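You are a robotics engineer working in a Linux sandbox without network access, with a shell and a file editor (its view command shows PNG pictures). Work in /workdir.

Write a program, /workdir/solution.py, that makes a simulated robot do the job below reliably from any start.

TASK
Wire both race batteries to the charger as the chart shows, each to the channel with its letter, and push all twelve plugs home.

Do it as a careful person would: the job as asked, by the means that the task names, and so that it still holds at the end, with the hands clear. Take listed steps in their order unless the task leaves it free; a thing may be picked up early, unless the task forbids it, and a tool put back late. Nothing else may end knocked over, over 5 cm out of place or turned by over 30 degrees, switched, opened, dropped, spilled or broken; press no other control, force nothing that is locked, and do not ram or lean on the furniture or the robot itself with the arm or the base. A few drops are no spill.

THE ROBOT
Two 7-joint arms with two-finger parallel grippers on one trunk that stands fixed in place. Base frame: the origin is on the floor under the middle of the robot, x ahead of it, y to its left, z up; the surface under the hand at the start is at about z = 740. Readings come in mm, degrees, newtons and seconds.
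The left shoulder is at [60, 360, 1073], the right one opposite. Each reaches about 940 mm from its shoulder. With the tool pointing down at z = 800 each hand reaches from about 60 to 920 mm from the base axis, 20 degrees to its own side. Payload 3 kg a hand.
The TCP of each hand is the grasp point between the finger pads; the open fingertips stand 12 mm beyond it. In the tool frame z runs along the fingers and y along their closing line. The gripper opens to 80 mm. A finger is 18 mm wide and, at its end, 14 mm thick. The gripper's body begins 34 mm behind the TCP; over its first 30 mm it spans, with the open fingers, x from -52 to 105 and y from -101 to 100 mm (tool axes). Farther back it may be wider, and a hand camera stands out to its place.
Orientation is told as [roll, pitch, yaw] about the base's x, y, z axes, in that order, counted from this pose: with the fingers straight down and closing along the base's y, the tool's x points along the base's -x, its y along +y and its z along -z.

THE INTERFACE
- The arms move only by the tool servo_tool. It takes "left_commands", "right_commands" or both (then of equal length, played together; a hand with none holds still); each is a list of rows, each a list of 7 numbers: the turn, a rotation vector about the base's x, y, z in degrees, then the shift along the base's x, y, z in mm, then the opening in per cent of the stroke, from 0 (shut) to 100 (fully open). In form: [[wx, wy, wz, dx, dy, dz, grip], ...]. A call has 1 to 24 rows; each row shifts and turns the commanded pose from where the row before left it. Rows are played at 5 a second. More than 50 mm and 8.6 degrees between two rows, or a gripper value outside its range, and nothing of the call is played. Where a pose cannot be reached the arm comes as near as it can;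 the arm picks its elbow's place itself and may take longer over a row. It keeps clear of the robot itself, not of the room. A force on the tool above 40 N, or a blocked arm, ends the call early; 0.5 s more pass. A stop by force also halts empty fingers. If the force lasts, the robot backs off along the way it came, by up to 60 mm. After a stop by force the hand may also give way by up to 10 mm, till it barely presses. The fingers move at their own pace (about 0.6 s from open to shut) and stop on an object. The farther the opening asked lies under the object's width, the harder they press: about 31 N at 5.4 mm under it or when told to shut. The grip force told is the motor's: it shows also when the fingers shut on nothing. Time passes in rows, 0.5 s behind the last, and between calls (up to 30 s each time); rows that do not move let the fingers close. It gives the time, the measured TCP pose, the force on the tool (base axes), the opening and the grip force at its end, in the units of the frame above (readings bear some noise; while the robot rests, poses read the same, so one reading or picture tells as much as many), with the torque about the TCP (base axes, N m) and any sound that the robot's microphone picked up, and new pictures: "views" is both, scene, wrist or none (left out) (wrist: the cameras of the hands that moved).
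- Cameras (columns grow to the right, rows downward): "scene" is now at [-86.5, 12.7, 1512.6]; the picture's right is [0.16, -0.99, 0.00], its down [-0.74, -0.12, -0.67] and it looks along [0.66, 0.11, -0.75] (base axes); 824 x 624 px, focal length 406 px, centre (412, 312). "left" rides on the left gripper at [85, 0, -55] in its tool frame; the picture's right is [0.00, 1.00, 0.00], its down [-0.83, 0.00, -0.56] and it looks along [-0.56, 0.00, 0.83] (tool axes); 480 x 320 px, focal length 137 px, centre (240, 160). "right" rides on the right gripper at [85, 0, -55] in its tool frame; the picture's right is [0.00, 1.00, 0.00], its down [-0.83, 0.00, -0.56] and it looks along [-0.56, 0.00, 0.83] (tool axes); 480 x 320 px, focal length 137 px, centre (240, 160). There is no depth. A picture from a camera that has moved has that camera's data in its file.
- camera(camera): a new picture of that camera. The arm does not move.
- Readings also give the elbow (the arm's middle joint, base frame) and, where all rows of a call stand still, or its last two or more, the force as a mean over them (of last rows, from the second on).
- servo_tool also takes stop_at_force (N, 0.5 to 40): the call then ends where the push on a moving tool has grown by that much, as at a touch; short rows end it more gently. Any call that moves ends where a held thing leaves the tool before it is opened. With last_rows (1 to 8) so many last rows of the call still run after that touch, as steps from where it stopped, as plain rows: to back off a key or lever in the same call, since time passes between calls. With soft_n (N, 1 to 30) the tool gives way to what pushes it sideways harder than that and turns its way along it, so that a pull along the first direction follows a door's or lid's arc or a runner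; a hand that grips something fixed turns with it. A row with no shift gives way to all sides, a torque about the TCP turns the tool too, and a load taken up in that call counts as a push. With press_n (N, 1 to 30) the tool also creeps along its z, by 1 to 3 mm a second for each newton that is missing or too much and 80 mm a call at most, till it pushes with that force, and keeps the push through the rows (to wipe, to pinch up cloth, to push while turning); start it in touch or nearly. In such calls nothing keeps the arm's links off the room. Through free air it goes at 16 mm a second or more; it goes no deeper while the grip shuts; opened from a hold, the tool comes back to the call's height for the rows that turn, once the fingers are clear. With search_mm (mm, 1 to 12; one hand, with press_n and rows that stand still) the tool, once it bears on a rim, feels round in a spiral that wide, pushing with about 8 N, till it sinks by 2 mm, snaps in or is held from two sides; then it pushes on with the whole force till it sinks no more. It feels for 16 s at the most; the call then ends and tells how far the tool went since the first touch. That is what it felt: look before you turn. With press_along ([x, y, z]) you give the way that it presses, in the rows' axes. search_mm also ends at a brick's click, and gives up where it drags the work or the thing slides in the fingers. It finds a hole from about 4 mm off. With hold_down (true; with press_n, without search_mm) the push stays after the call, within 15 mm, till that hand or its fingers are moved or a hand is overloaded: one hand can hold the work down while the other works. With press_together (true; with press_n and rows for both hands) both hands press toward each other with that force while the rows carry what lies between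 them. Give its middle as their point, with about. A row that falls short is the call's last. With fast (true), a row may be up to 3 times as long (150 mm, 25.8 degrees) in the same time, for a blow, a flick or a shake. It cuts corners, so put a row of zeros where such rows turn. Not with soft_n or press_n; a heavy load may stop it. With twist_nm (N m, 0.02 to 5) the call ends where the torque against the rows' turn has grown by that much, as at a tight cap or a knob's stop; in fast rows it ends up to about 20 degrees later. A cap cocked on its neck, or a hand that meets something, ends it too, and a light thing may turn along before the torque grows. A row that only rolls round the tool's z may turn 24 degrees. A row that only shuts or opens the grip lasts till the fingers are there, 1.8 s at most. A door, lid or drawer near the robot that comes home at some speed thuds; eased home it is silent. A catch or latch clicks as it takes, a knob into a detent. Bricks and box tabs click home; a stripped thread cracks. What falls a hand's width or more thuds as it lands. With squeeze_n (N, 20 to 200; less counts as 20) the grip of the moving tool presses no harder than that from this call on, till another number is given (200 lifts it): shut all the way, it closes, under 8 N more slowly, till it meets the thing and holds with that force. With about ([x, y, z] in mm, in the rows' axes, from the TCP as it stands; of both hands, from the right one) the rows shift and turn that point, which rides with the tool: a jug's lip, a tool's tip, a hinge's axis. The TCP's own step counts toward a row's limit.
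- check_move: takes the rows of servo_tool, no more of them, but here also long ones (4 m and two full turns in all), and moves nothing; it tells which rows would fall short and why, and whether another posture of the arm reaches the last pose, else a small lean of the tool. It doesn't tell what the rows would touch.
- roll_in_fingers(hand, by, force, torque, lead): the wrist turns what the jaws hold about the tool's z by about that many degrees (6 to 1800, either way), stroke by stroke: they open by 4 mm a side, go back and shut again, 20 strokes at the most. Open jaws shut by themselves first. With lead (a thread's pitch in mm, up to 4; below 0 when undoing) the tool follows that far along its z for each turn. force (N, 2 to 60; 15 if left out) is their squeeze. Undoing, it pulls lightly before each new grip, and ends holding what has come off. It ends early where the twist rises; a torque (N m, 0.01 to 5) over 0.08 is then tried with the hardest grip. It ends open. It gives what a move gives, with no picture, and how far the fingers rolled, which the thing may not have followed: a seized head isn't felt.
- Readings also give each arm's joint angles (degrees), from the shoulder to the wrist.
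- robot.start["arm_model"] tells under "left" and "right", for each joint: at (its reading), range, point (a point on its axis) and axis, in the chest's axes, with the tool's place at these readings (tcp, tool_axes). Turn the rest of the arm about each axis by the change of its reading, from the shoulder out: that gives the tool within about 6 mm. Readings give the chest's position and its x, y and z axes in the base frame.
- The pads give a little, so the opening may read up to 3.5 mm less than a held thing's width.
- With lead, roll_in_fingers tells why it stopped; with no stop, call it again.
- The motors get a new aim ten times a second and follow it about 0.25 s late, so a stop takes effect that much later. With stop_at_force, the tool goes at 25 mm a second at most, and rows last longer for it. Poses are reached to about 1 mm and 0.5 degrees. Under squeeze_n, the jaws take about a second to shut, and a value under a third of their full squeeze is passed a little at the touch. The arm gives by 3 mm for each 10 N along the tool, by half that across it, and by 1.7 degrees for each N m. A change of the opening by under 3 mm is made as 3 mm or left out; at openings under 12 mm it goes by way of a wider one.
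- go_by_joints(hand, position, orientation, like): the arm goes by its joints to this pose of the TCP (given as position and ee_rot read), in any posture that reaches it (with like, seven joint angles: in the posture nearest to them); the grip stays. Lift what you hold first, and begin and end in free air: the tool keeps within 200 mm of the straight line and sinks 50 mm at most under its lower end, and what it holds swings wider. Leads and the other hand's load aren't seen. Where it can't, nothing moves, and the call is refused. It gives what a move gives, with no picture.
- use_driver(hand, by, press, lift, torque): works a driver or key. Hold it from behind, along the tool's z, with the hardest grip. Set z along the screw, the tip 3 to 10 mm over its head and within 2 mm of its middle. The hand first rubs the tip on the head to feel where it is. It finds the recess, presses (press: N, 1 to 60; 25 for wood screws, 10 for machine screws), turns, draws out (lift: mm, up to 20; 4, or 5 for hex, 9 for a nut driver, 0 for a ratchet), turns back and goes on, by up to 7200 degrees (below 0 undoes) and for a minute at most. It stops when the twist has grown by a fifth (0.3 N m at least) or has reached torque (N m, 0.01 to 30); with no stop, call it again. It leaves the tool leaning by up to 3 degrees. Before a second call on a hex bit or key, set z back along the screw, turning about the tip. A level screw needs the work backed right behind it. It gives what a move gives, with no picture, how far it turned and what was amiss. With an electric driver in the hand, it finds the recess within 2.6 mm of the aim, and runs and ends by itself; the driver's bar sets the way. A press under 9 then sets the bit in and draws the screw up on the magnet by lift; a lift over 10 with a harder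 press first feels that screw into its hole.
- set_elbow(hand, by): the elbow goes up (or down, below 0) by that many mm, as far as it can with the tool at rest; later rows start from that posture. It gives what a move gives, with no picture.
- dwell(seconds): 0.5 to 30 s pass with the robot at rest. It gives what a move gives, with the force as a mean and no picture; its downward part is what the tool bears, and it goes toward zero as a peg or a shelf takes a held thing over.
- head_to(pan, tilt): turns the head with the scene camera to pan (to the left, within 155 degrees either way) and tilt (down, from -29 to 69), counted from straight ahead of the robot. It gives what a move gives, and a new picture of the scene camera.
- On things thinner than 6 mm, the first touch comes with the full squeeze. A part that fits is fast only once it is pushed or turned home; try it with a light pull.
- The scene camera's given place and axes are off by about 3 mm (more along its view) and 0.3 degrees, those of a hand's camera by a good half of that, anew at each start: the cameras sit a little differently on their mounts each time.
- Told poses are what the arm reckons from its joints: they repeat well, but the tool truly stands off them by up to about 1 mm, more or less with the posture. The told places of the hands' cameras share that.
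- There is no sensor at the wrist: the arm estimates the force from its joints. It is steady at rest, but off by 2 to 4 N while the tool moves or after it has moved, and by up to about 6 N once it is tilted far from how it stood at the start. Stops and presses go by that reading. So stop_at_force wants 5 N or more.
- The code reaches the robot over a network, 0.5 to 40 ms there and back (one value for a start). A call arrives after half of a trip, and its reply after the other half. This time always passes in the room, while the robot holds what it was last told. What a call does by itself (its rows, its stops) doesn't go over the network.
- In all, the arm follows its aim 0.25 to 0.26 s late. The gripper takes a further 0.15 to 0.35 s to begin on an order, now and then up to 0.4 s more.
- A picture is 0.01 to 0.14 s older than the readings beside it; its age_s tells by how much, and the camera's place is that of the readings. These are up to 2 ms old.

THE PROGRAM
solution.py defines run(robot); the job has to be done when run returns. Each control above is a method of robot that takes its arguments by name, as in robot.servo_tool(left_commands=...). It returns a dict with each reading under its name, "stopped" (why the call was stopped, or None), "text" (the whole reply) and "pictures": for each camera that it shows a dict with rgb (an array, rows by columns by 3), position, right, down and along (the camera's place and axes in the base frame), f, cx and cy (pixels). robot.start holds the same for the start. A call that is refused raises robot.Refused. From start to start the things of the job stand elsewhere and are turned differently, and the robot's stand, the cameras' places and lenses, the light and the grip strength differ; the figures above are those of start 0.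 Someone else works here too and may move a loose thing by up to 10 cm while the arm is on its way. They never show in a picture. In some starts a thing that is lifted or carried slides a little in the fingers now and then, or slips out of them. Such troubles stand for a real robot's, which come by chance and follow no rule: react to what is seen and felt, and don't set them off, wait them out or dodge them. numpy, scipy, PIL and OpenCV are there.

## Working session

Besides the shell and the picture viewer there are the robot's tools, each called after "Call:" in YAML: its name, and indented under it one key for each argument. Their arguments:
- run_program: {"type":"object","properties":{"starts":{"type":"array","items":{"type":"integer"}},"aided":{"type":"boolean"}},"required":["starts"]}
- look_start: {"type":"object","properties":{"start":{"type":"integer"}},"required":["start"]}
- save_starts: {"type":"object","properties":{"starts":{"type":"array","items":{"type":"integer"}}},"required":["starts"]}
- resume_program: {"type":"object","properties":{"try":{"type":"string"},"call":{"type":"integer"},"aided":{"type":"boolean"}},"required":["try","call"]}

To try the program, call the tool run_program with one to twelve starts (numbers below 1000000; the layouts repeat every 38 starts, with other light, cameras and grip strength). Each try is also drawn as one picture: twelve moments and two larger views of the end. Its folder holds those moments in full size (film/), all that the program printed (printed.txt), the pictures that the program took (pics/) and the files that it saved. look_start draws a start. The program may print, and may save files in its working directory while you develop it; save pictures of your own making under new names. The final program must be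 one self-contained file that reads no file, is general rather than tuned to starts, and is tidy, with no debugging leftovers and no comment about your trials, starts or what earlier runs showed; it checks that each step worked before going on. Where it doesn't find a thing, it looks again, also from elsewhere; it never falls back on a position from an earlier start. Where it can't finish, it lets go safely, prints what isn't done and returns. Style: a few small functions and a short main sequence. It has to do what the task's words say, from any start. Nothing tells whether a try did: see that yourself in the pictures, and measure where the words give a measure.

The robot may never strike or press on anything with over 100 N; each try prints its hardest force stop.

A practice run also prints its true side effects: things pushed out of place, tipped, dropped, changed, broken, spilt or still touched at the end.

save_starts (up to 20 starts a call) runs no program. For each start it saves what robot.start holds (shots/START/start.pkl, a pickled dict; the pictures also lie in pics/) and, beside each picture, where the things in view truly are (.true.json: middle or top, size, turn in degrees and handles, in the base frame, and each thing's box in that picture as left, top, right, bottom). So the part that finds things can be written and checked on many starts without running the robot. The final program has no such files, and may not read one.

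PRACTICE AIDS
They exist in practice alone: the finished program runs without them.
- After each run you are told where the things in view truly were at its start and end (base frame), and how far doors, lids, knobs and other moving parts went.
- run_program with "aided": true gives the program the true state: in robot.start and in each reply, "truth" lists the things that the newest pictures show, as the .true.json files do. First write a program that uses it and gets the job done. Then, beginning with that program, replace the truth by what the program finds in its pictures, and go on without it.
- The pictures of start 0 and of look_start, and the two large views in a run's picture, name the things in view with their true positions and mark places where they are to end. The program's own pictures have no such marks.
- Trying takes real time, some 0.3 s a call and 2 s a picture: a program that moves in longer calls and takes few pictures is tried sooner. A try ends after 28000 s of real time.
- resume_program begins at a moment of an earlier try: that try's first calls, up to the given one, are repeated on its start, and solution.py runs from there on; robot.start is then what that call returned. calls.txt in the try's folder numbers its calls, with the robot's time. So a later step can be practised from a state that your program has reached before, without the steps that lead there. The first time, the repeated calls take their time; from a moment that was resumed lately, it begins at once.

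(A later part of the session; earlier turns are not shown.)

Call:
run_program:
  starts: [94,100,105,109,111,113,107,108,93,95,110,101]
  aided: true

```text
start 94: the program ran to its end; ended at 987 s after 859 calls; force stops 0; side effects: none; picture: runs/041_start94/film.png
truly, at the start (base frame, mm): red lead middle [664.0, 362.0, 752.0]; red plug middle [643.0, 268.0, 754.0], turned -180.0 degrees; red plug middle [685.0, 268.0, 754.0], turned -180.0 degrees; white lead middle [762.0, 362.0, 752.0]; white plug middle [741.0, 271.0, 754.0], turned -180.0 degrees; white plug middle [783.0, 271.0, 754.0], turned -180.0 degrees; black lead middle [860.0, 362.0, 752.0]; black plug middle [839.0, 268.0, 754.0], turned -180.0 degrees; black plug middle [881.0, 268.0, 754.0], turned -180.0 degrees; black lead middle [665.0, -255.0, 752.0]; black plug middle [643.0, -161.0, 754.0], turned 0.0 degrees; black plug middle [685.0, -161.0, 754.0], turned 0.0 degrees; red lead middle [763.0, -255.0, 752.0]; red plug middle [741.0, -161.0, 754.0], turned 0.0 degrees; red plug middle [783.0, -161.0, 754.0], turned 0.0 degrees; white lead middle [860.0, -254.0, 752.0]
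truly, at the end (base frame, mm): red lead middle [662.0, 133.0, 789.0]; red plug middle [778.0, 146.0, 781.0], turned -90.0 degrees; red plug middle [670.0, 150.0, 784.0], turned 2.0 degrees; white lead middle [662.0, 90.0, 801.0]; white plug middle [775.0, 83.0, 782.0], turned -95.0 degrees; white plug middle [670.0, 118.0, 787.0], turned -1.0 degrees; black lead middle [698.0, 52.0, 789.0]; black plug middle [778.0, 114.0, 781.0], turned -90.0 degrees; black plug middle [670.0, 86.0, 784.0], turned -1.0 degrees; black lead middle [670.0, -50.0, 801.0]; black plug middle [671.0, -79.0, 784.0], turned -180.0 degrees; red lead middle [663.0, 21.0, 796.0]; red plug middle [778.0, 26.0, 781.0], turned -90.0 degrees; red plug middle [671.0, -15.0, 784.0], turned -178.0 degrees; white lead middle [662.0, -30.0, 790.0]; white plug middle [775.0, -38.0, 781.0], turned -91.0 degrees
 
     step [0.  0.6 6.1] [-0.1 -0.2  5.5] 
     step [-0.1  0.6  5.8] [1.5 0.  6.4] 
     step [0.1 0.6 5.3] [-1.9 -0.4  8.8] 
     step [0.1 0.7 4.7] [-0.6 -0.8 11.1] 
     step [0.3 0.4 3.9] [-4.  -1.2 13.5] 
     step [0.  0.5 0.2] [-0.5  1.   8.2] 
   peck 951.9 (0, 0) touch 4.3 easy 9.3 depth 13.8 force 8
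   pushed 951.9 True [0.  0.5 0.2] 11.3
     step [0.  0.5 0.1] [-1.1  0.7 10.5] 
     step [0.  0.4 0. ] [-2.2  0.2 15.6] 
     step [0.  0.4 0. ] [-3.4 -0.9 19.4] 
     step [0.1 0.3 0. ] [-5.  -0.7 22.5] 
   bottom 13.8 14.0 22
   regrip 954.8 14.0 22
     step [0.1 0.3 0.7] [-2.8 -0.1  6.1] 
     step [0.2 0.3 0.7] [-3.2  0.4  6.9] 
     step [0.3 0.3 0.6] [-4.2 -0.2 11.4] 
     step [0.3 0.2 0.6] [-2.5 -0.4 14.4] 
     step [0.3 0.2 0.5] [-3.8  2.6 15.2] 
     step [0.4 0.3 0.5] [-6.4 -3.3 22.2] 
     step [0.4 0.3 0.4] [-6.  -2.4 24.3] 
   bottom 13.2 13.6 24 False
   lettering 0.44 [-0.5 -0. ]
follow 980.4 0 [-0.5 -0.   0. ] 0.0
  see#59 980.4 
all twelve plugs are home

start 100: the program ran to its end; ended at 1067 s after 960 calls; force stops 0; side effects: none; picture: runs/041_start100/film.png
truly, at the start (base frame, mm): red lead middle [663.0, 345.0, 752.0]; red plug middle [641.0, 251.0, 754.0], turned 179.0 degrees; red plug middle [683.0, 251.0, 754.0], turned 179.0 degrees; white lead middle [761.0, 343.0, 752.0]; white plug middle [739.0, 253.0, 754.0], turned 179.0 degrees; white plug middle [781.0, 252.0, 754.0], turned 179.0 degrees; black lead middle [859.0, 341.0, 752.0]; black plug middle [837.0, 248.0, 754.0], turned 179.0 degrees; black plug middle [879.0, 247.0, 754.0], turned 179.0 degrees; black lead middle [653.0, -272.0, 752.0]; black plug middle [634.0, -178.0, 754.0], turned -1.0 degrees; black plug middle [676.0, -178.0, 754.0], turned -1.0 degrees; red lead middle [751.0, -273.0, 752.0]; red plug middle [731.0, -179.0, 754.0], turned -1.0 degrees; red plug middle [774.0, -180.0, 754.0], turned -1.0 degrees; white lead middle [849.0, -275.0, 752.0]
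truly, at the end (base frame, mm): red lead middle [658.0, 115.0, 789.0]; red plug middle [773.0, 127.0, 781.0], turned -91.0 degrees; red plug middle [667.0, 133.0, 784.0], turned -1.0 degrees; white lead middle [658.0, 73.0, 802.0]; white plug middle [770.0, 64.0, 782.0], turned -96.0 degrees; white plug middle [667.0, 101.0, 787.0], turned -2.0 degrees; black lead middle [691.0, 35.0, 789.0]; black plug middle [774.0, 95.0, 781.0], turned -91.0 degrees; black plug middle [666.0, 69.0, 784.0], turned -2.0 degrees; black lead middle [663.0, -67.0, 802.0]; black plug middle [663.0, -96.0, 784.0], turned -180.0 degrees; red lead middle [656.0, 1.0, 793.0]; red plug middle [772.0, 7.0, 781.0], turned -91.0 degrees; red plug middle [664.0, -32.0, 784.0], turned 179.0 degrees; white lead middle [655.0, -48.0, 789.0]; white plug middle [768.0, -57.0, 781.0], turned -91.0 degrees
.3] 
     step [ 0.2  1.5 12.4] [-0.4  0.7 10.5] 
     step [ 0.2  1.5 12. ] [-0.9  1.1 11.6] 
     step [ 0.3  1.6 11.5] [-1.6  0.8 13.8] 
     step [ 0.4  1.6 11. ] [-2.7  0.6 17. ] 
     step [ 0.5  1.6 10.5] [-2.5  0.6 19.8] 
     step [0.7 1.4 9.9] [-3.7  0.6 22.6] 
     step [0.8 1.5 9.6] [-4.5  0.5 22.4] 
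     step [0.5 1.7 9.4] [-3.3 -0.2 26. ] 
     step [0.4 2.5 5.7] [ 0.2  4.3 17.8] 
   pushed 1034.8 True [0.4 2.5 5.7] 11.2
     step [0.5 2.5 5.7] [-1.6  1.4 21.3] 
     step [0.5 2.5 5.7] [-1.4  3.2 21.4] 
     step [0.5 2.6 5.7] [-3.5  1.1 26.4] 
   bottom 8.3 8.3 26
   regrip 1036.9 8.3 26
     step [0.4 2.8 7.6] [-1.8  1.4  4.3] 
     step [0.4 2.7 7.5] [-3.   0.3 10.6] 
     step [0.5 2.7 7.5] [-4.5  0.  15.2] 
     step [0.5 2.8 7.4] [-5.9 -0.5 17.9] 
     step [0.5 2.8 7.4] [-2.6  0.9 17.7] 
     step [0.5 2.9 7.4] [-4.9 -0.9 25.4] 
   bottom 6.4 6.6 25 False
   lettering 0.47 [-0.  -0.5]
follow 1059.9 0 [-0.  -0.5  0. ] 0.0
  see#62 1059.9 
all twelve plugs are home

start 105: the program ran to its end; ended at 1018 s after 896 calls; force stops 0; side effects: none; picture: runs/041_start105/film.png
truly, at the start (base frame, mm): red lead middle [614.0, 203.0, 752.0]; red plug middle [593.0, 109.0, 754.0], turned 180.0 degrees; red plug middle [635.0, 109.0, 754.0], turned 180.0 degrees; white lead middle [712.0, 203.0, 752.0]; white plug middle [691.0, 112.0, 754.0], turned 180.0 degrees; white plug middle [733.0, 112.0, 754.0], turned 180.0 degrees; black lead middle [810.0, 203.0, 752.0]; black plug middle [789.0, 109.0, 754.0], turned 180.0 degrees; black plug middle [831.0, 109.0, 754.0], turned 180.0 degrees; black lead middle [613.0, -413.0, 752.0]; black plug middle [592.0, -320.0, 754.0], turned 0.0 degrees; black plug middle [634.0, -320.0, 754.0], turned 0.0 degrees; red lead middle [711.0, -414.0, 752.0]; red plug middle [690.0, -320.0, 754.0], turned 0.0 degrees; red plug middle [732.0, -320.0, 754.0], turned 0.0 degrees; white lead middle [808.0, -414.0, 752.0]
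truly, at the end (base frame, mm): red lead middle [612.0, -26.0, 789.0]; red plug middle [727.0, -14.0, 781.0], turned -90.0 degrees; red plug middle [620.0, -9.0, 784.0], turned 0.0 degrees; white lead middle [611.0, -61.0, 790.0]; white plug middle [724.0, -76.0, 781.0], turned -95.0 degrees; white plug middle [620.0, -41.0, 787.0], turned -2.0 degrees; black lead middle [648.0, -107.0, 788.0]; black plug middle [728.0, -46.0, 781.0], turned -90.0 degrees; black plug middle [620.0, -73.0, 784.0], turned 0.0 degrees; black lead middle [620.0, -205.0, 809.0]; black plug middle [728.0, -166.0, 781.0], turned -90.0 degrees; black plug middle [620.0, -237.0, 784.0], turned -179.0 degrees; red lead middle [612.0, -136.0, 796.0]; red plug middle [728.0, -133.0, 781.0], turned -90.0 degrees; red plug middle [620.0, -174.0, 784.0], turned -180.0 degrees; white lead middle [611.0, -189.0, 789.0]
epth 6.5 force 25
   regrip 974.1 6.5 25
   pushed 979.2 True [ 0.3  1.8 11.5] 11.2
     step [ 0.3  1.8 11.5] [-1.1 -1.2  2.2] 
     step [ 0.6  1.7 11.2] [-1.4 -1.   5.7] 
     step [ 0.9  1.6 10.9] [-3.  -2.4 11.3] 
     step [ 0.9  1.5 10.9] [-2.2 -1.3 14.8] 
     step [ 1.   1.5 10.8] [-3.7 -2.2 18.7] 
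     step [ 1.   1.6 10.4] [-3.1 -1.2 18.6] 
     step [1.  1.8 9.6] [-3.8 -1.2 20.8] 
     step [1.  1.8 9.1] [-5.  -1.8 23.6] 
   bottom 2.5 4.9 24
   regrip 985.0 4.9 24
     step [ 1.3  1.9 10.2] [ 0.1 -0.2  1.9] 
     step [ 1.3  1.8 10.2] [-0.8  1.   5.3] 
     step [ 1.3  1.8 10.1] [-3.6 -3.2 16.1] 
     step [ 1.4  1.8 10. ] [-3.8 -1.4 18.5] 
     step [1.1 1.9 9.5] [-3.1 -2.9 23. ] 
     step [1.  1.9 9.1] [-2.1 -1.1 20.7] 
     step [1.3 1.8 8.5] [-3.  -1.5 23.2] 
     step [1.2 1.9 7.8] [-3.1 -1.6 23.8] 
     step [1.1 1.7 6.9] [-3.2 -3.5 27.4] 
   bottom 3.7 7.1 27 False
   lettering 0.46 [0. 0.]
follow 1011.7 0 [0. 0. 0.] 0.0
  see#62 1011.7 
all twelve plugs are home

start 109: the program ran to its end; ended at 1087 s after 937 calls; force stops 0; side effects: none; picture: runs/041_start109/film.png
truly, at the start (base frame, mm): red lead middle [595.0, 178.0, 752.0]; red plug middle [574.0, 85.0, 754.0], turned 180.0 degrees; red plug middle [616.0, 85.0, 754.0], turned 180.0 degrees; white lead middle [693.0, 178.0, 752.0]; white plug middle [672.0, 87.0, 754.0], turned 180.0 degrees; white plug middle [714.0, 87.0, 754.0], turned 180.0 degrees; black lead middle [791.0, 178.0, 752.0]; black plug middle [770.0, 84.0, 754.0], turned 180.0 degrees; black plug middle [812.0, 84.0, 754.0], turned 180.0 degrees; black lead middle [593.0, -438.0, 752.0]; black plug middle [572.0, -344.0, 754.0], turned 0.0 degrees; black plug middle [614.0, -344.0, 754.0], turned 0.0 degrees; red lead middle [691.0, -438.0, 752.0]; red plug middle [670.0, -345.0, 754.0], turned 0.0 degrees; red plug middle [712.0, -345.0, 754.0], turned 0.0 degrees; white lead middle [789.0, -438.0, 752.0]
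truly, at the end (base frame, mm): red lead middle [592.0, -51.0, 790.0]; red plug middle [708.0, -38.0, 781.0], turned -90.0 degrees; red plug middle [602.0, -33.0, 784.0], turned -3.0 degrees; white lead middle [592.0, -86.0, 790.0]; white plug middle [705.0, -102.0, 781.0], turned -92.0 degrees; white plug middle [602.0, -65.0, 787.0], turned -2.0 degrees; black lead middle [626.0, -131.0, 789.0]; black plug middle [708.0, -70.0, 781.0], turned -90.0 degrees; black plug middle [601.0, -97.0, 784.0], turned -2.0 degrees; black lead middle [601.0, -235.0, 801.0]; black plug middle [708.0, -190.0, 781.0], turned -90.0 degrees; black plug middle [600.0, -263.0, 784.0], turned -179.0 degrees; red lead middle [592.0, -159.0, 799.0]; red plug middle [707.0, -158.0, 781.0], turned -90.0 degrees; red plug middle [600.0, -199.0, 784.0], turned 179.0 degrees; white lead middle [592.0, -215.0, 789.0]
] [-4.3  0.2 24.4] 
   peck 1042.9 (2.2, 0) touch 3.6 easy 6.4 depth 8.1 force 24
   regrip 1042.9 8.1 24
     step [0.7 0.9 9.4] [0.4 1.7 5.5] 
     step [0.8 0.9 8.9] [-0.4  2.   7.7] 
     step [0.5 1.2 8.1] [-0.4  2.  10.5] 
     step [0.7 1.1 7.5] [-1.2  4.3  9.7] 
     step [0.8 1.1 3.7] [0.9 2.6 9.1] 
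   pushed 1051.5 True [0.8 1.1 3.7] 11.1
     step [0.8 1.1 3.4] [ 0.   4.5 10.2] 
     step [0.8 1.1 3.4] [-2.2 -0.8 20.5] 
     step [0.9 1.1 3.4] [-2.2  1.8 19.5] 
     step [0.9 1.1 3.3] [-2.6  2.1 20.9] 
     step [1.  1.2 3.2] [-5.   0.9 28.2] 
   bottom 10.3 10.8 28
   regrip 1055.2 10.8 28
     step [0.8 0.5 4.2] [-1.   2.8  8.6] 
     step [0.8 0.4 4.2] [-2.4  5.5 10.3] 
     step [0.8 0.4 4.2] [-3.5  2.6 16.8] 
     step [0.9 0.4 4.1] [-5.5  1.9 23.1] 
     step [0.9 0.5 4.1] [-3.9  3.6 19.7] 
     step [0.9 0.6 3.9] [-3.4  2.  26.6] 
   bottom 9.8 10.1 27 False
   lettering 0.43 [ 0.5 -0.5]
follow 1080.8 0 [ 0.5 -0.5  0. ] 0.0
  see#65 1080.8 
all twelve plugs are home

start 111: the program ran to its end; ended at 1518 s after 1316 calls; force stops 0; side effects: none; picture: runs/041_start111/film.png
truly, at the start (base frame, mm): red lead middle [609.0, 189.0, 752.0]; red plug middle [587.0, 95.0, 754.0], turned 179.0 degrees; red plug middle [629.0, 95.0, 754.0], turned 179.0 degrees; white lead middle [707.0, 188.0, 752.0]; white plug middle [685.0, 97.0, 754.0], turned 179.0 degrees; white plug middle [727.0, 97.0, 754.0], turned 179.0 degrees; black lead middle [805.0, 187.0, 752.0]; black plug middle [783.0, 93.0, 754.0], turned 179.0 degrees; black plug middle [825.0, 93.0, 754.0], turned 179.0 degrees; black lead middle [603.0, -428.0, 752.0]; black plug middle [583.0, -334.0, 754.0], turned -1.0 degrees; black plug middle [625.0, -334.0, 754.0], turned -1.0 degrees; red lead middle [701.0, -429.0, 752.0]; red plug middle [681.0, -335.0, 754.0], turned -1.0 degrees; red plug middle [723.0, -335.0, 754.0], turned -1.0 degrees; white lead middle [799.0, -430.0, 752.0]
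truly, at the end (base frame, mm): red lead middle [605.0, -41.0, 790.0]; red plug middle [721.0, -29.0, 781.0], turned -90.0 degrees; red plug middle [614.0, -23.0, 784.0], turned -3.0 degrees; white lead middle [604.0, -75.0, 790.0]; white plug middle [717.0, -92.0, 781.0], turned -95.0 degrees; white plug middle [614.0, -55.0, 787.0], turned -2.0 degrees; black lead middle [641.0, -122.0, 788.0]; black plug middle [721.0, -61.0, 781.0], turned -90.0 degrees; black plug middle [613.0, -87.0, 784.0], turned 0.0 degrees; black lead middle [642.0, -245.0, 773.0]; black plug middle [706.0, -175.0, 755.0], turned -93.0 degrees; black plug middle [742.0, -294.0, 755.0], turned -103.0 degrees; red lead middle [605.0, -146.0, 800.0]; red plug middle [720.0, -149.0, 781.0], turned -90.0 degrees; red plug middle [612.0, -188.0, 783.0], turned 177.0 degrees; white lead middle [604.0, -204.0, 789.0]
-1 -1 -1) | b 0.59 (7 -56 6) h-6 p-0 e(-1 -2 -1)
black plug of channel B: the plug lies where it cannot be gripped
   lettering 0.48 [ 0.5 -0.5]
follow 1461.2 1 [ 0.3 -0.2  0. ] -0.0
  see#125 1461.2 
  see#126 1467.3 b 0.88 (45 -173 5) h-13 p-0 e(-0 -1 -1) | b 0.63 (9 -55 5) h-5 p-0 e(1 -1 -1)
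black plug of channel B: the plug lies where it cannot be gripped
   lettering 0.48 [ 0.5 -0.5]
follow 1476.5 1 [ 0.2 -0.   0. ] -0.0
  see#127 1476.5 
  see#128 1482.6 b 0.89 (44 -173 5) h-13 p0 e(-1 -1 -1) | b 0.58 (7 -54 5) h-4 p0 e(-1 -1 -1)
black plug of channel B: the plug lies where it cannot be gripped
   lettering 0.48 [ 0.5 -0.5]
follow 1491.5 1 [ 0.3 -0.1  0. ] -0.0
  see#129 1491.5 
  see#130 1497.6 b 0.90 (44 -173 5) h-13 p0 e(-1 -1 -1) | b 0.58 (8 -55 6) h-4 p-0 e(0 -1 -1)
black plug of channel B: the plug lies where it cannot be gripped
   lettering 0.51 [ 0.5 -0.5]
follow 1506.2 1 [ 0.3 -0.2  0. ] -0.0
  see#131 1506.2 
not home: black plug of channel B; black plug of battery B

start 113: the program ran to its end; ended at 1430 s after 1199 calls; force stops 0; side effects: none; picture: runs/041_start113/film.png
truly, at the start (base frame, mm): red lead middle [658.0, 317.0, 752.0]; red plug middle [638.0, 224.0, 754.0], turned -180.0 degrees; red plug middle [680.0, 224.0, 754.0], turned -180.0 degrees; white lead middle [756.0, 318.0, 752.0]; white plug middle [736.0, 227.0, 754.0], turned -180.0 degrees; white plug middle [778.0, 228.0, 754.0], turned -180.0 degrees; black lead middle [854.0, 319.0, 752.0]; black plug middle [834.0, 225.0, 754.0], turned -180.0 degrees; black plug middle [876.0, 225.0, 754.0], turned -180.0 degrees; black lead middle [663.0, -299.0, 752.0]; black plug middle [641.0, -205.0, 754.0], turned 0.0 degrees; black plug middle [683.0, -205.0, 754.0], turned 0.0 degrees; red lead middle [761.0, -298.0, 752.0]; red plug middle [739.0, -205.0, 754.0], turned 0.0 degrees; red plug middle [781.0, -204.0, 754.0], turned 0.0 degrees; white lead middle [859.0, -297.0, 752.0]
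truly, at the end (base frame, mm): red lead middle [658.0, 89.0, 789.0]; red plug middle [773.0, 102.0, 781.0], turned -89.0 degrees; red plug middle [667.0, 106.0, 784.0], turned 2.0 degrees; white lead middle [660.0, 43.0, 803.0]; white plug middle [771.0, 38.0, 781.0], turned -90.0 degrees; white plug middle [667.0, 74.0, 787.0], turned -1.0 degrees; black lead middle [691.0, 8.0, 790.0]; black plug middle [773.0, 70.0, 781.0], turned -89.0 degrees; black plug middle [667.0, 42.0, 784.0], turned 1.0 degrees; black lead middle [668.0, -96.0, 801.0]; black plug middle [669.0, -123.0, 784.0], turned -179.0 degrees; red lead middle [669.0, -16.0, 802.0]; red plug middle [668.0, -59.0, 784.0], turned 179.0 degrees; red plug middle [774.0, -18.0, 781.0], turned -90.0 degrees; white lead middle [660.0, -75.0, 788.0]; white plug middle [772.0, -81.0, 781.0], turned -90.0 degrees
] [-4.8 -3.2 25.3] 
   peck 1383.1 (0, 0) touch 4.8 easy 7.2 depth 8.7 force 25
   regrip 1383.1 8.7 25
     step [0.2 0.2 8.3] [-1.4 -1.4  5.8] 
     step [0.2 0.1 8. ] [-2.1 -1.   6.6] 
     step [0.4 0.2 7.5] [-2.1 -1.6  9.8] 
     step [0.2 0.2 6.8] [-2.5 -2.  12.5] 
     step [0.2 0.4 3.1] [-1.8 -0.2  5.7] 
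   pushed 1392.1 True [0.2 0.4 3.1] 11.2
     step [0.2 0.4 2.6] [-2.4 -1.1 11.1] 
     step [0.2 0.4 2.6] [-2.6 -0.2 11.6] 
     step [0.3 0.4 2.6] [-4.3 -1.3 18. ] 
     step [0.4 0.5 2.5] [-6.  -4.7 25.3] 
   bottom 10.9 11.5 25
   regrip 1395.1 11.5 25
     step [0.3 0.6 2.6] [-0.5  0.9  0.8] 
     step [0.3 0.5 2.6] [-2.5 -0.8  8.5] 
     step [0.3 0.5 2.6] [-3.1 -0.7 12.2] 
     step [0.4 0.5 2.5] [-4.1 -1.2 15.9] 
     step [0.4 0.5 2.5] [-5.7 -2.1 21.8] 
     step [0.5 0.6 2.5] [-6.6 -2.  22.8] 
     step [0.4 0.6 2.4] [-3.8 -1.2 24.8] 
   bottom 11.4 11.6 25 False
   lettering 0.43 [ 1. -1.]
follow 1422.0 0 [ 1. -1.  0.] 0.0
  see#96 1422.0 
all twelve plugs are home

start 107: the program ran to its end; ended at 1003 s after 856 calls; force stops 0; side effects: none; picture: runs/041_start107/film.png
truly, at the start (base frame, mm): red lead middle [644.0, 253.0, 752.0]; red plug middle [624.0, 159.0, 754.0], turned -180.0 degrees; red plug middle [666.0, 160.0, 754.0], turned -180.0 degrees; white lead middle [742.0, 254.0, 752.0]; white plug middle [722.0, 163.0, 754.0], turned -180.0 degrees; white plug middle [764.0, 163.0, 754.0], turned -180.0 degrees; black lead middle [840.0, 255.0, 752.0]; black plug middle [820.0, 161.0, 754.0], turned -180.0 degrees; black plug middle [862.0, 161.0, 754.0], turned -180.0 degrees; black lead middle [649.0, -363.0, 752.0]; black plug middle [627.0, -270.0, 754.0], turned 0.0 degrees; black plug middle [669.0, -269.0, 754.0], turned 0.0 degrees; red lead middle [747.0, -363.0, 752.0]; red plug middle [725.0, -269.0, 754.0], turned 0.0 degrees; red plug middle [767.0, -269.0, 754.0], turned 0.0 degrees; white lead middle [845.0, -362.0, 752.0]
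truly, at the end (base frame, mm): red lead middle [645.0, 24.0, 789.0]; red plug middle [760.0, 38.0, 781.0], turned -89.0 degrees; red plug middle [653.0, 41.0, 784.0], turned 2.0 degrees; white lead middle [644.0, -12.0, 790.0]; white plug middle [757.0, -25.0, 781.0], turned -93.0 degrees; white plug middle [654.0, 9.0, 787.0], turned 0.0 degrees; black lead middle [682.0, -57.0, 788.0]; black plug middle [760.0, 6.0, 781.0], turned -89.0 degrees; black plug middle [654.0, -23.0, 784.0], turned -1.0 degrees; black lead middle [654.0, -155.0, 808.0]; black plug middle [655.0, -188.0, 784.0], turned -179.0 degrees; red lead middle [646.0, -85.0, 797.0]; red plug middle [761.0, -82.0, 781.0], turned -89.0 degrees; red plug middle [654.0, -124.0, 784.0], turned -179.0 degrees; white lead middle [645.0, -139.0, 789.0]; white plug middle [758.0, -146.0, 781.0], turned -90.0 degrees
ep [-0.2 -1.   5.9] [-1.9  1.   7.2] 
     step [-0.2 -1.   5.6] [-2.4  0.6  8.5] 
     step [-0.1 -1.1  5.2] [-3.   0.5 10.6] 
     step [-0.  -1.   4.4] [-3.8  0.3 13.9] 
     step [-0.1 -0.9  0.7] [-3.   0.7  8.7] 
   peck 967.6 (0, 0) touch 4.1 easy 8.8 depth 13.3 force 9
   pushed 967.6 True [-0.1 -0.9  0.7] 11.2
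     step [-0.1 -0.9  0.6] [-5.1 -1.1 15.6] 
     step [-0.1 -1.   0.6] [-5.1 -0.6 17.2] 
     step [-0.1 -1.   0.6] [-3.7 -0.3 20.9] 
     step [-0.1 -1.   0.6] [-4.4 -1.7 25. ] 
   bottom 13.3 13.4 25
   regrip 970.6 13.4 25
     step [-0.2 -2.5  1.2] [-2.4  0.5  4.1] 
     step [-0.2 -2.5  1.2] [-3.1  1.3  7.8] 
     step [-0.1 -2.5  1.2] [-4.4 -0.6 12.3] 
     step [-0.1 -2.6  1.2] [-6.  -1.8 19.1] 
     step [-0.2 -2.6  1.1] [-3.   2.2 15.7] 
     step [-0.2 -2.6  1.1] [-4.  -0.3 21.2] 
     step [-0.1 -2.5  1.1] [-6.5 -1.2 27.5] 
   bottom 12.7 12.9 28 False
   lettering 0.42 [ 0.5 -0.5]
follow 995.7 0 [ 0.5 -0.5  0. ] 0.0
  see#59 995.7 
all twelve plugs are home

start 108: the program ran to its end; ended at 1057 s after 912 calls; force stops 1, the hardest at 40 N; side effects: none; picture: runs/041_start108/film.png
truly, at the start (base frame, mm): red lead middle [640.0, 375.0, 752.0]; red plug middle [621.0, 281.0, 754.0], turned -179.0 degrees; red plug middle [663.0, 281.0, 754.0], turned -179.0 degrees; white lead middle [738.0, 377.0, 752.0]; white plug middle [719.0, 285.0, 754.0], turned -179.0 degrees; white plug middle [761.0, 286.0, 754.0], turned -179.0 degrees; black lead middle [836.0, 379.0, 752.0]; black plug middle [817.0, 284.0, 754.0], turned -179.0 degrees; black plug middle [859.0, 285.0, 754.0], turned -179.0 degrees; black lead middle [652.0, -242.0, 752.0]; black plug middle [629.0, -148.0, 754.0], turned 1.0 degrees; black plug middle [671.0, -148.0, 754.0], turned 1.0 degrees; red lead middle [750.0, -240.0, 752.0]; red plug middle [727.0, -146.0, 754.0], turned 1.0 degrees; red plug middle [769.0, -146.0, 754.0], turned 1.0 degrees; white lead middle [848.0, -238.0, 752.0]
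truly, at the end (base frame, mm): red lead middle [643.0, 146.0, 789.0]; red plug middle [759.0, 161.0, 781.0], turned -89.0 degrees; red plug middle [651.0, 163.0, 784.0], turned -3.0 degrees; white lead middle [644.0, 111.0, 789.0]; white plug middle [757.0, 97.0, 781.0], turned -91.0 degrees; white plug middle [652.0, 131.0, 787.0], turned 0.0 degrees; black lead middle [680.0, 66.0, 789.0]; black plug middle [759.0, 129.0, 781.0], turned -88.0 degrees; black plug middle [653.0, 99.0, 784.0], turned -1.0 degrees; black lead middle [654.0, -38.0, 800.0]; black plug middle [761.0, 9.0, 781.0], turned -88.0 degrees; black plug middle [655.0, -65.0, 784.0], turned -178.0 degrees; red lead middle [646.0, 36.0, 797.0]; red plug middle [761.0, 41.0, 781.0], turned -89.0 degrees; red plug middle [654.0, -2.0, 784.0], turned -178.0 degrees; white lead middle [646.0, -18.0, 789.0]
0.2 -0.1  7. ] [ 0.  -0.7  4.2] 
     step [-0.5  0.2  6.2] [-0.7 -2.3  8.5] 
     step [ 0.  -0.2  5.4] [-1.2 -2.3 10.9] 
     step [-0.3  0.   4.6] [-1.8 -0.4 11.2] 
     step [-0.3  0.1  1.6] [-0.9 -1.6  8.9] 
   peck 1021.3 (0, 0) touch 7.8 easy 8.6 depth 12.4 force 9
   pushed 1021.3 True [-0.3  0.1  1.6] 11.0
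     step [-0.3 -0.1  0.6] [-0.6  0.3  9.2] 
     step [-0.2 -0.1  0.6] [-2.6 -2.8 14.9] 
     step [-0.2 -0.2  0.5] [-4.8 -3.6 19.5] 
     step [-0.2 -0.2  0.5] [-1.8 -1.7 18.9] 
     step [-0.2 -0.2  0.4] [-2.5 -2.3 22.1] 
   bottom 12.4 13.6 22
   regrip 1025.0 13.6 22
     step [-1.  -0.4  1.6] [-0.9 -1.4  6.7] 
     step [-1.  -0.5  1.6] [-2.  -1.6  9.2] 
     step [-0.9 -0.5  1.5] [-3.8 -4.1 16.3] 
     step [-0.8 -0.5  1.5] [-4.2 -2.9 17.3] 
     step [-0.5 -0.5  1.4] [-5.1 -3.1 21.7] 
     step [-0.5 -0.6  1.4] [-4.6 -5.5 26.4] 
   bottom 12.4 12.6 26 False
   lettering 0.43 [ 0.  -0.5]
follow 1050.3 0 [ 0.  -0.5  0. ] 0.0
  see#62 1050.3 
all twelve plugs are home

start 93: the program ran to its end; ended at 1041 s after 927 calls; force stops 0; side effects: none; picture: runs/041_start93/film.png
truly, at the start (base frame, mm): red lead middle [616.0, 418.0, 752.0]; red plug middle [595.0, 325.0, 754.0], turned -180.0 degrees; red plug middle [637.0, 325.0, 754.0], turned 180.0 degrees; white lead middle [714.0, 418.0, 752.0]; white plug middle [693.0, 328.0, 754.0], turned -180.0 degrees; white plug middle [735.0, 328.0, 754.0], turned 180.0 degrees; black lead middle [812.0, 418.0, 752.0]; black plug middle [791.0, 325.0, 754.0], turned -180.0 degrees; black plug middle [833.0, 325.0, 754.0], turned 180.0 degrees; black lead middle [616.0, -198.0, 752.0]; black plug middle [595.0, -105.0, 754.0], turned 0.0 degrees; black plug middle [637.0, -105.0, 754.0], turned 0.0 degrees; red lead middle [714.0, -198.0, 752.0]; red plug middle [693.0, -105.0, 754.0], turned 0.0 degrees; red plug middle [735.0, -105.0, 754.0], turned 0.0 degrees; white lead middle [812.0, -198.0, 752.0]
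truly, at the end (base frame, mm): red lead middle [615.0, 188.0, 790.0]; red plug middle [730.0, 202.0, 781.0], turned -90.0 degrees; red plug middle [624.0, 206.0, 784.0], turned -4.0 degrees; white lead middle [615.0, 153.0, 789.0]; white plug middle [728.0, 138.0, 781.0], turned -91.0 degrees; white plug middle [624.0, 174.0, 787.0], turned -1.0 degrees; black lead middle [647.0, 110.0, 789.0]; black plug middle [731.0, 170.0, 781.0], turned -90.0 degrees; black plug middle [623.0, 142.0, 783.0], turned 1.0 degrees; black lead middle [623.0, 6.0, 801.0]; black plug middle [731.0, 50.0, 781.0], turned -90.0 degrees; black plug middle [623.0, -22.0, 784.0], turned -179.0 degrees; red lead middle [614.0, 79.0, 797.0]; red plug middle [731.0, 82.0, 781.0], turned -90.0 degrees; red plug middle [623.0, 41.0, 784.0], turned 180.0 degrees; white lead middle [615.0, 25.0, 789.0]
  step [0.4 0.9 6.3] [-3.4  1.   8.5] 
     step [0.5 0.7 5.6] [-4.1  0.7 10.3] 
     step [0.4 0.7 5.4] [-2.1  0.8 11.6] 
     step [0.4 0.6 1.2] [-0.9  0.3  7.6] 
   peck 1005.4 (0, 0) touch 7.2 easy 8.4 depth 12.8 force 8
   pushed 1005.4 True [0.4 0.6 1.2] 11.1
     step [0.5 0.6 1.2] [-3.8 -0.7 10.2] 
     step [0.4 0.5 1.1] [-3.3 -1.2 14.9] 
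     step [0.4 0.5 1.1] [-2.8 -1.1 17. ] 
     step [0.4 0.5 1.1] [-3.9 -2.3 20.7] 
     step [0.5 0.4 0.9] [-5.3 -2.2 24.2] 
   bottom 12.8 13.1 24
   regrip 1008.9 13.1 24
     step [0.5 0.6 2. ] [-3.4 -1.8  3.9] 
     step [0.6 0.6 1.9] [-4.8 -4.   9.9] 
     step [0.6 0.5 1.8] [-5.5 -3.2 11.2] 
     step [0.5 0.5 1.8] [-3.9 -4.9 18.6] 
     step [0.5 0.4 1.8] [-4.5 -2.7 18.3] 
     step [0.5 0.4 1.7] [-2.5  3.3 13.5] 
     step [0.5 0.4 1.6] [-5.3 -2.1 23.4] 
     step [0.2 0.6 1.2] [-3.6 -2.2 25.6] 
   bottom 11.9 12.8 26 False
   lettering 0.42 [ 0.5 -0.5]
follow 1034.3 0 [ 0.5 -0.5  0. ] 0.0
  see#65 1034.3 
all twelve plugs are home

start 95: the program ran to its end; ended at 1049 s after 909 calls; force stops 1, the hardest at 40 N; side effects: none; picture: runs/041_start95/film.png
truly, at the start (base frame, mm): red lead middle [597.0, 282.0, 752.0]; red plug middle [576.0, 188.0, 754.0], turned 180.0 degrees; red plug middle [618.0, 188.0, 754.0], turned 180.0 degrees; white lead middle [695.0, 281.0, 752.0]; white plug middle [674.0, 191.0, 754.0], turned 180.0 degrees; white plug middle [716.0, 190.0, 754.0], turned 180.0 degrees; black lead middle [793.0, 281.0, 752.0]; black plug middle [772.0, 187.0, 754.0], turned 180.0 degrees; black plug middle [814.0, 187.0, 754.0], turned 180.0 degrees; black lead middle [595.0, -335.0, 752.0]; black plug middle [574.0, -241.0, 754.0], turned 0.0 degrees; black plug middle [616.0, -241.0, 754.0], turned 0.0 degrees; red lead middle [693.0, -335.0, 752.0]; red plug middle [672.0, -241.0, 754.0], turned 0.0 degrees; red plug middle [714.0, -242.0, 754.0], turned 0.0 degrees; white lead middle [791.0, -335.0, 752.0]
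truly, at the end (base frame, mm): red lead middle [594.0, 52.0, 790.0]; red plug middle [710.0, 65.0, 781.0], turned -90.0 degrees; red plug middle [603.0, 70.0, 784.0], turned -5.0 degrees; white lead middle [594.0, 17.0, 789.0]; white plug middle [707.0, 2.0, 781.0], turned -95.0 degrees; white plug middle [603.0, 38.0, 787.0], turned -1.0 degrees; black lead middle [630.0, -28.0, 789.0]; black plug middle [711.0, 33.0, 781.0], turned -90.0 degrees; black plug middle [603.0, 6.0, 784.0], turned -1.0 degrees; black lead middle [602.0, -131.0, 801.0]; black plug middle [710.0, -87.0, 781.0], turned -90.0 degrees; black plug middle [603.0, -159.0, 783.0], turned -180.0 degrees; red lead middle [595.0, -58.0, 797.0]; red plug middle [711.0, -55.0, 781.0], turned -90.0 degrees; red plug middle [603.0, -95.0, 784.0], turned -179.0 degrees; white lead middle [595.0, -112.0, 789.0]
     step [-0.1  0.3  4.5] [-2.3 -1.7  9.9] 
     step [-0.1  0.1  3.5] [-3.5 -1.9 12.8] 
     step [-0.   0.3 -0.5] [-1.5 -0.7  6.1] 
   peck 1012.4 (0, 0) touch 4.7 easy 9.5 depth 14.5 force 6
   pushed 1012.4 True [-0.   0.3 -0.5] 11.0
     step [-0.   0.2 -0.5] [-2.3 -1.3  9.1] 
     step [-0.   0.2 -0.6] [-3.6 -4.6 17.1] 
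     step [ 0.1  0.1 -0.6] [-3.6 -2.1 17.4] 
     step [ 0.1  0.1 -0.7] [-4.2 -1.2 20.7] 
     step [ 0.1  0.1 -0.7] [-1.4  0.3 20.2] 
     step [ 0.1  0.  -0.7] [-4.4 -5.  29.9] 
   bottom 14.5 14.7 30
   regrip 1016.9 14.7 30
     step [0.2 0.1 1. ] [-0.6 -1.2  4.1] 
     step [0.2 0.  0.9] [-1.6 -1.2  8.9] 
     step [0.2 0.  0.9] [-3.   0.8  9.8] 
     step [0.3 0.  0.9] [-4.1 -5.9 21.9] 
     step [ 0.3 -0.1  0.9] [-5.1 -2.5 20.9] 
     step [ 0.3 -0.1  0.9] [-4.8 -2.  22.6] 
     step [ 0.3 -0.1  0.8] [-3.8 -2.5 26.1] 
   bottom 13.0 13.2 26 False
   lettering 0.43 [ 0.5 -0.5]
follow 1042.1 0 [ 0.5 -0.5  0. ] 0.0
  see#62 1042.1 
all twelve plugs are home

start 110: the program ran to its end; ended at 1088 s after 938 calls; force stops 0; side effects: none; picture: runs/041_start110/film.png
truly, at the start (base frame, mm): red lead middle [608.0, 256.0, 752.0]; red plug middle [585.0, 163.0, 754.0], turned 179.0 degrees; red plug middle [627.0, 162.0, 754.0], turned 179.0 degrees; white lead middle [707.0, 254.0, 752.0]; white plug middle [683.0, 164.0, 754.0], turned 179.0 degrees; white plug middle [725.0, 163.0, 754.0], turned 179.0 degrees; black lead middle [804.0, 252.0, 752.0]; black plug middle [781.0, 158.0, 754.0], turned 179.0 degrees; black plug middle [823.0, 157.0, 754.0], turned 179.0 degrees; black lead middle [594.0, -360.0, 752.0]; black plug middle [575.0, -266.0, 754.0], turned -1.0 degrees; black plug middle [617.0, -267.0, 754.0], turned -1.0 degrees; red lead middle [692.0, -362.0, 752.0]; red plug middle [673.0, -268.0, 754.0], turned -1.0 degrees; red plug middle [715.0, -269.0, 754.0], turned -1.0 degrees; white lead middle [789.0, -364.0, 752.0]
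truly, at the end (base frame, mm): red lead middle [605.0, 27.0, 790.0]; red plug middle [721.0, 37.0, 781.0], turned -91.0 degrees; red plug middle [614.0, 45.0, 784.0], turned -5.0 degrees; white lead middle [603.0, -8.0, 789.0]; white plug middle [716.0, -26.0, 781.0], turned -96.0 degrees; white plug middle [613.0, 13.0, 787.0], turned -2.0 degrees; black lead middle [637.0, -54.0, 788.0]; black plug middle [720.0, 5.0, 781.0], turned -91.0 degrees; black plug middle [612.0, -19.0, 784.0], turned -2.0 degrees; black lead middle [608.0, -156.0, 801.0]; black plug middle [717.0, -115.0, 781.0], turned -91.0 degrees; black plug middle [608.0, -184.0, 784.0], turned 178.0 degrees; red lead middle [602.0, -82.0, 798.0]; red plug middle [718.0, -83.0, 781.0], turned -92.0 degrees; red plug middle [609.0, -120.0, 784.0], turned -180.0 degrees; white lead middle [600.0, -137.0, 788.0]
.6  5.3] 
     step [0.  0.1 4.9] [-2.5 -1.7  8. ] 
     step [0.  0.3 4.3] [-3.1 -1.6 10.2] 
     step [-0.1  0.3  3.7] [-4.  -2.1 12.8] 
     step [0.1 0.2 0.1] [-2.7 -0.4  6.8] 
   peck 1052.2 (0, 0) touch 5.0 easy 9.7 depth 13.9 force 7
   pushed 1052.2 True [0.1 0.2 0.1] 11.0
     step [ 0.1  0.2 -0. ] [-4.4 -1.6 12.6] 
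     step [ 0.1  0.1 -0. ] [-3.7  1.4 10.9] 
     step [ 0.1  0.1 -0.1] [-3.3 -0.9 18.8] 
     step [ 0.1 -0.  -0.1] [-2.9  3.3 16.4] 
     step [ 0.1 -0.  -0.4] [-5.3 -2.5 28. ] 
   bottom 13.9 14.4 28
   regrip 1056.0 14.4 28
     step [-0.3  0.2  1.2] [-2.5 -0.7  3.9] 
     step [-0.2  0.1  1.1] [-4.5 -2.2 11.2] 
     step [-0.1  0.1  1. ] [-5.1 -3.2 15. ] 
     step [-0.2 -0.   1. ] [-4.4 -4.1 20.9] 
     step [-0.1 -0.   0.9] [-5.5 -3.1 22.7] 
     step [-0.1 -0.   0.9] [-3.5 -0.2 22.8] 
     step [ 0.1 -0.   0.2] [-5.5 -1.8 27.4] 
   bottom 12.8 13.8 27 False
   lettering 0.42 [0. 0.]
follow 1081.6 0 [0. 0. 0.] 0.0
  see#65 1081.6 
all twelve plugs are home

start 101: the program ran to its end; ended at 1156 s after 1016 calls; force stops 0; side effects: none; picture: runs/041_start101/film.png
truly, at the start (base frame, mm): red lead middle [656.0, 270.0, 752.0]; red plug middle [634.0, 177.0, 754.0], turned 179.0 degrees; red plug middle [676.0, 176.0, 754.0], turned 179.0 degrees; white lead middle [754.0, 269.0, 752.0]; white plug middle [732.0, 178.0, 754.0], turned 179.0 degrees; white plug middle [774.0, 178.0, 754.0], turned 179.0 degrees; black lead middle [852.0, 267.0, 752.0]; black plug middle [830.0, 174.0, 754.0], turned 179.0 degrees; black plug middle [872.0, 173.0, 754.0], turned 179.0 degrees; black lead middle [647.0, -346.0, 752.0]; black plug middle [627.0, -252.0, 754.0], turned -1.0 degrees; black plug middle [669.0, -253.0, 754.0], turned -1.0 degrees; red lead middle [745.0, -348.0, 752.0]; red plug middle [725.0, -254.0, 754.0], turned -1.0 degrees; red plug middle [767.0, -254.0, 754.0], turned -1.0 degrees; white lead middle [843.0, -349.0, 752.0]
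truly, at the end (base frame, mm): red lead middle [651.0, 40.0, 789.0]; red plug middle [766.0, 52.0, 781.0], turned -91.0 degrees; red plug middle [660.0, 58.0, 784.0], turned 0.0 degrees; white lead middle [650.0, 4.0, 790.0]; white plug middle [763.0, -12.0, 781.0], turned -92.0 degrees; white plug middle [660.0, 26.0, 787.0], turned -3.0 degrees; black lead middle [682.0, -41.0, 789.0]; black plug middle [767.0, 19.0, 781.0], turned -90.0 degrees; black plug middle [659.0, -6.0, 784.0], turned 3.0 degrees; black lead middle [657.0, -137.0, 807.0]; black plug middle [657.0, -170.0, 783.0], turned 176.0 degrees; red lead middle [661.0, -61.0, 803.0]; red plug middle [658.0, -106.0, 784.0], turned 178.0 degrees; red plug middle [766.0, -68.0, 781.0], turned -91.0 degrees; white lead middle [649.0, -122.0, 789.0]; white plug middle [762.0, -132.0, 781.0], turned -91.0 degrees
     step [0.4 0.6 7.9] [-0.6  0.7  1.7] 
     step [0.4 0.6 7. ] [-1.4 -0.1  3.9] 
     step [0.6 0.7 6.2] [-2.  -0.9  7. ] 
     step [0.4 0.6 5.7] [-3.3 -1.2 10. ] 
     step [0.4 0.5 4.9] [-1.5 -2.1 12.5] 
     step [0.7 0.8 1.2] [-1.8  0.4  6. ] 
   peck 1121.0 (0, 0) touch 7.8 easy 8.3 depth 12.8 force 6
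   pushed 1121.0 True [0.7 0.8 1.2] 11.0
     step [0.6 0.8 0.7] [1.  1.7 5.5] 
     step [0.4 0.3 0.7] [-0.3  1.3 11.8] 
     step [0.4 0.3 0.7] [-1.8  0.2 15.7] 
     step [0.4 0.3 0.7] [-3.  -0.7 21.6] 
     step [0.5 0.3 0.7] [-5.  -0.5 24.4] 
   bottom 12.8 13.3 24
   regrip 1124.6 13.3 24
     step [0.4 0.8 1.6] [-1.4  0.7  6.5] 
     step [0.4 0.7 1.6] [-2.5  0.3 10.9] 
     step [0.4 0.7 1.6] [-3.7 -0.8 15.2] 
     step [0.5 0.7 1.6] [-5.  -0.7 19.4] 
     step [0.5 0.7 1.6] [-5.8 -1.6 22.8] 
     step [0.4 0.7 1.5] [-3.6 -1.4 25.2] 
   bottom 12.4 12.5 25 False
   lettering 0.47 [-0.  -0.5]
follow 1149.2 0 [-0.  -0.5  0. ] 0.0
  see#72 1149.2 
all twelve plugs are home
```

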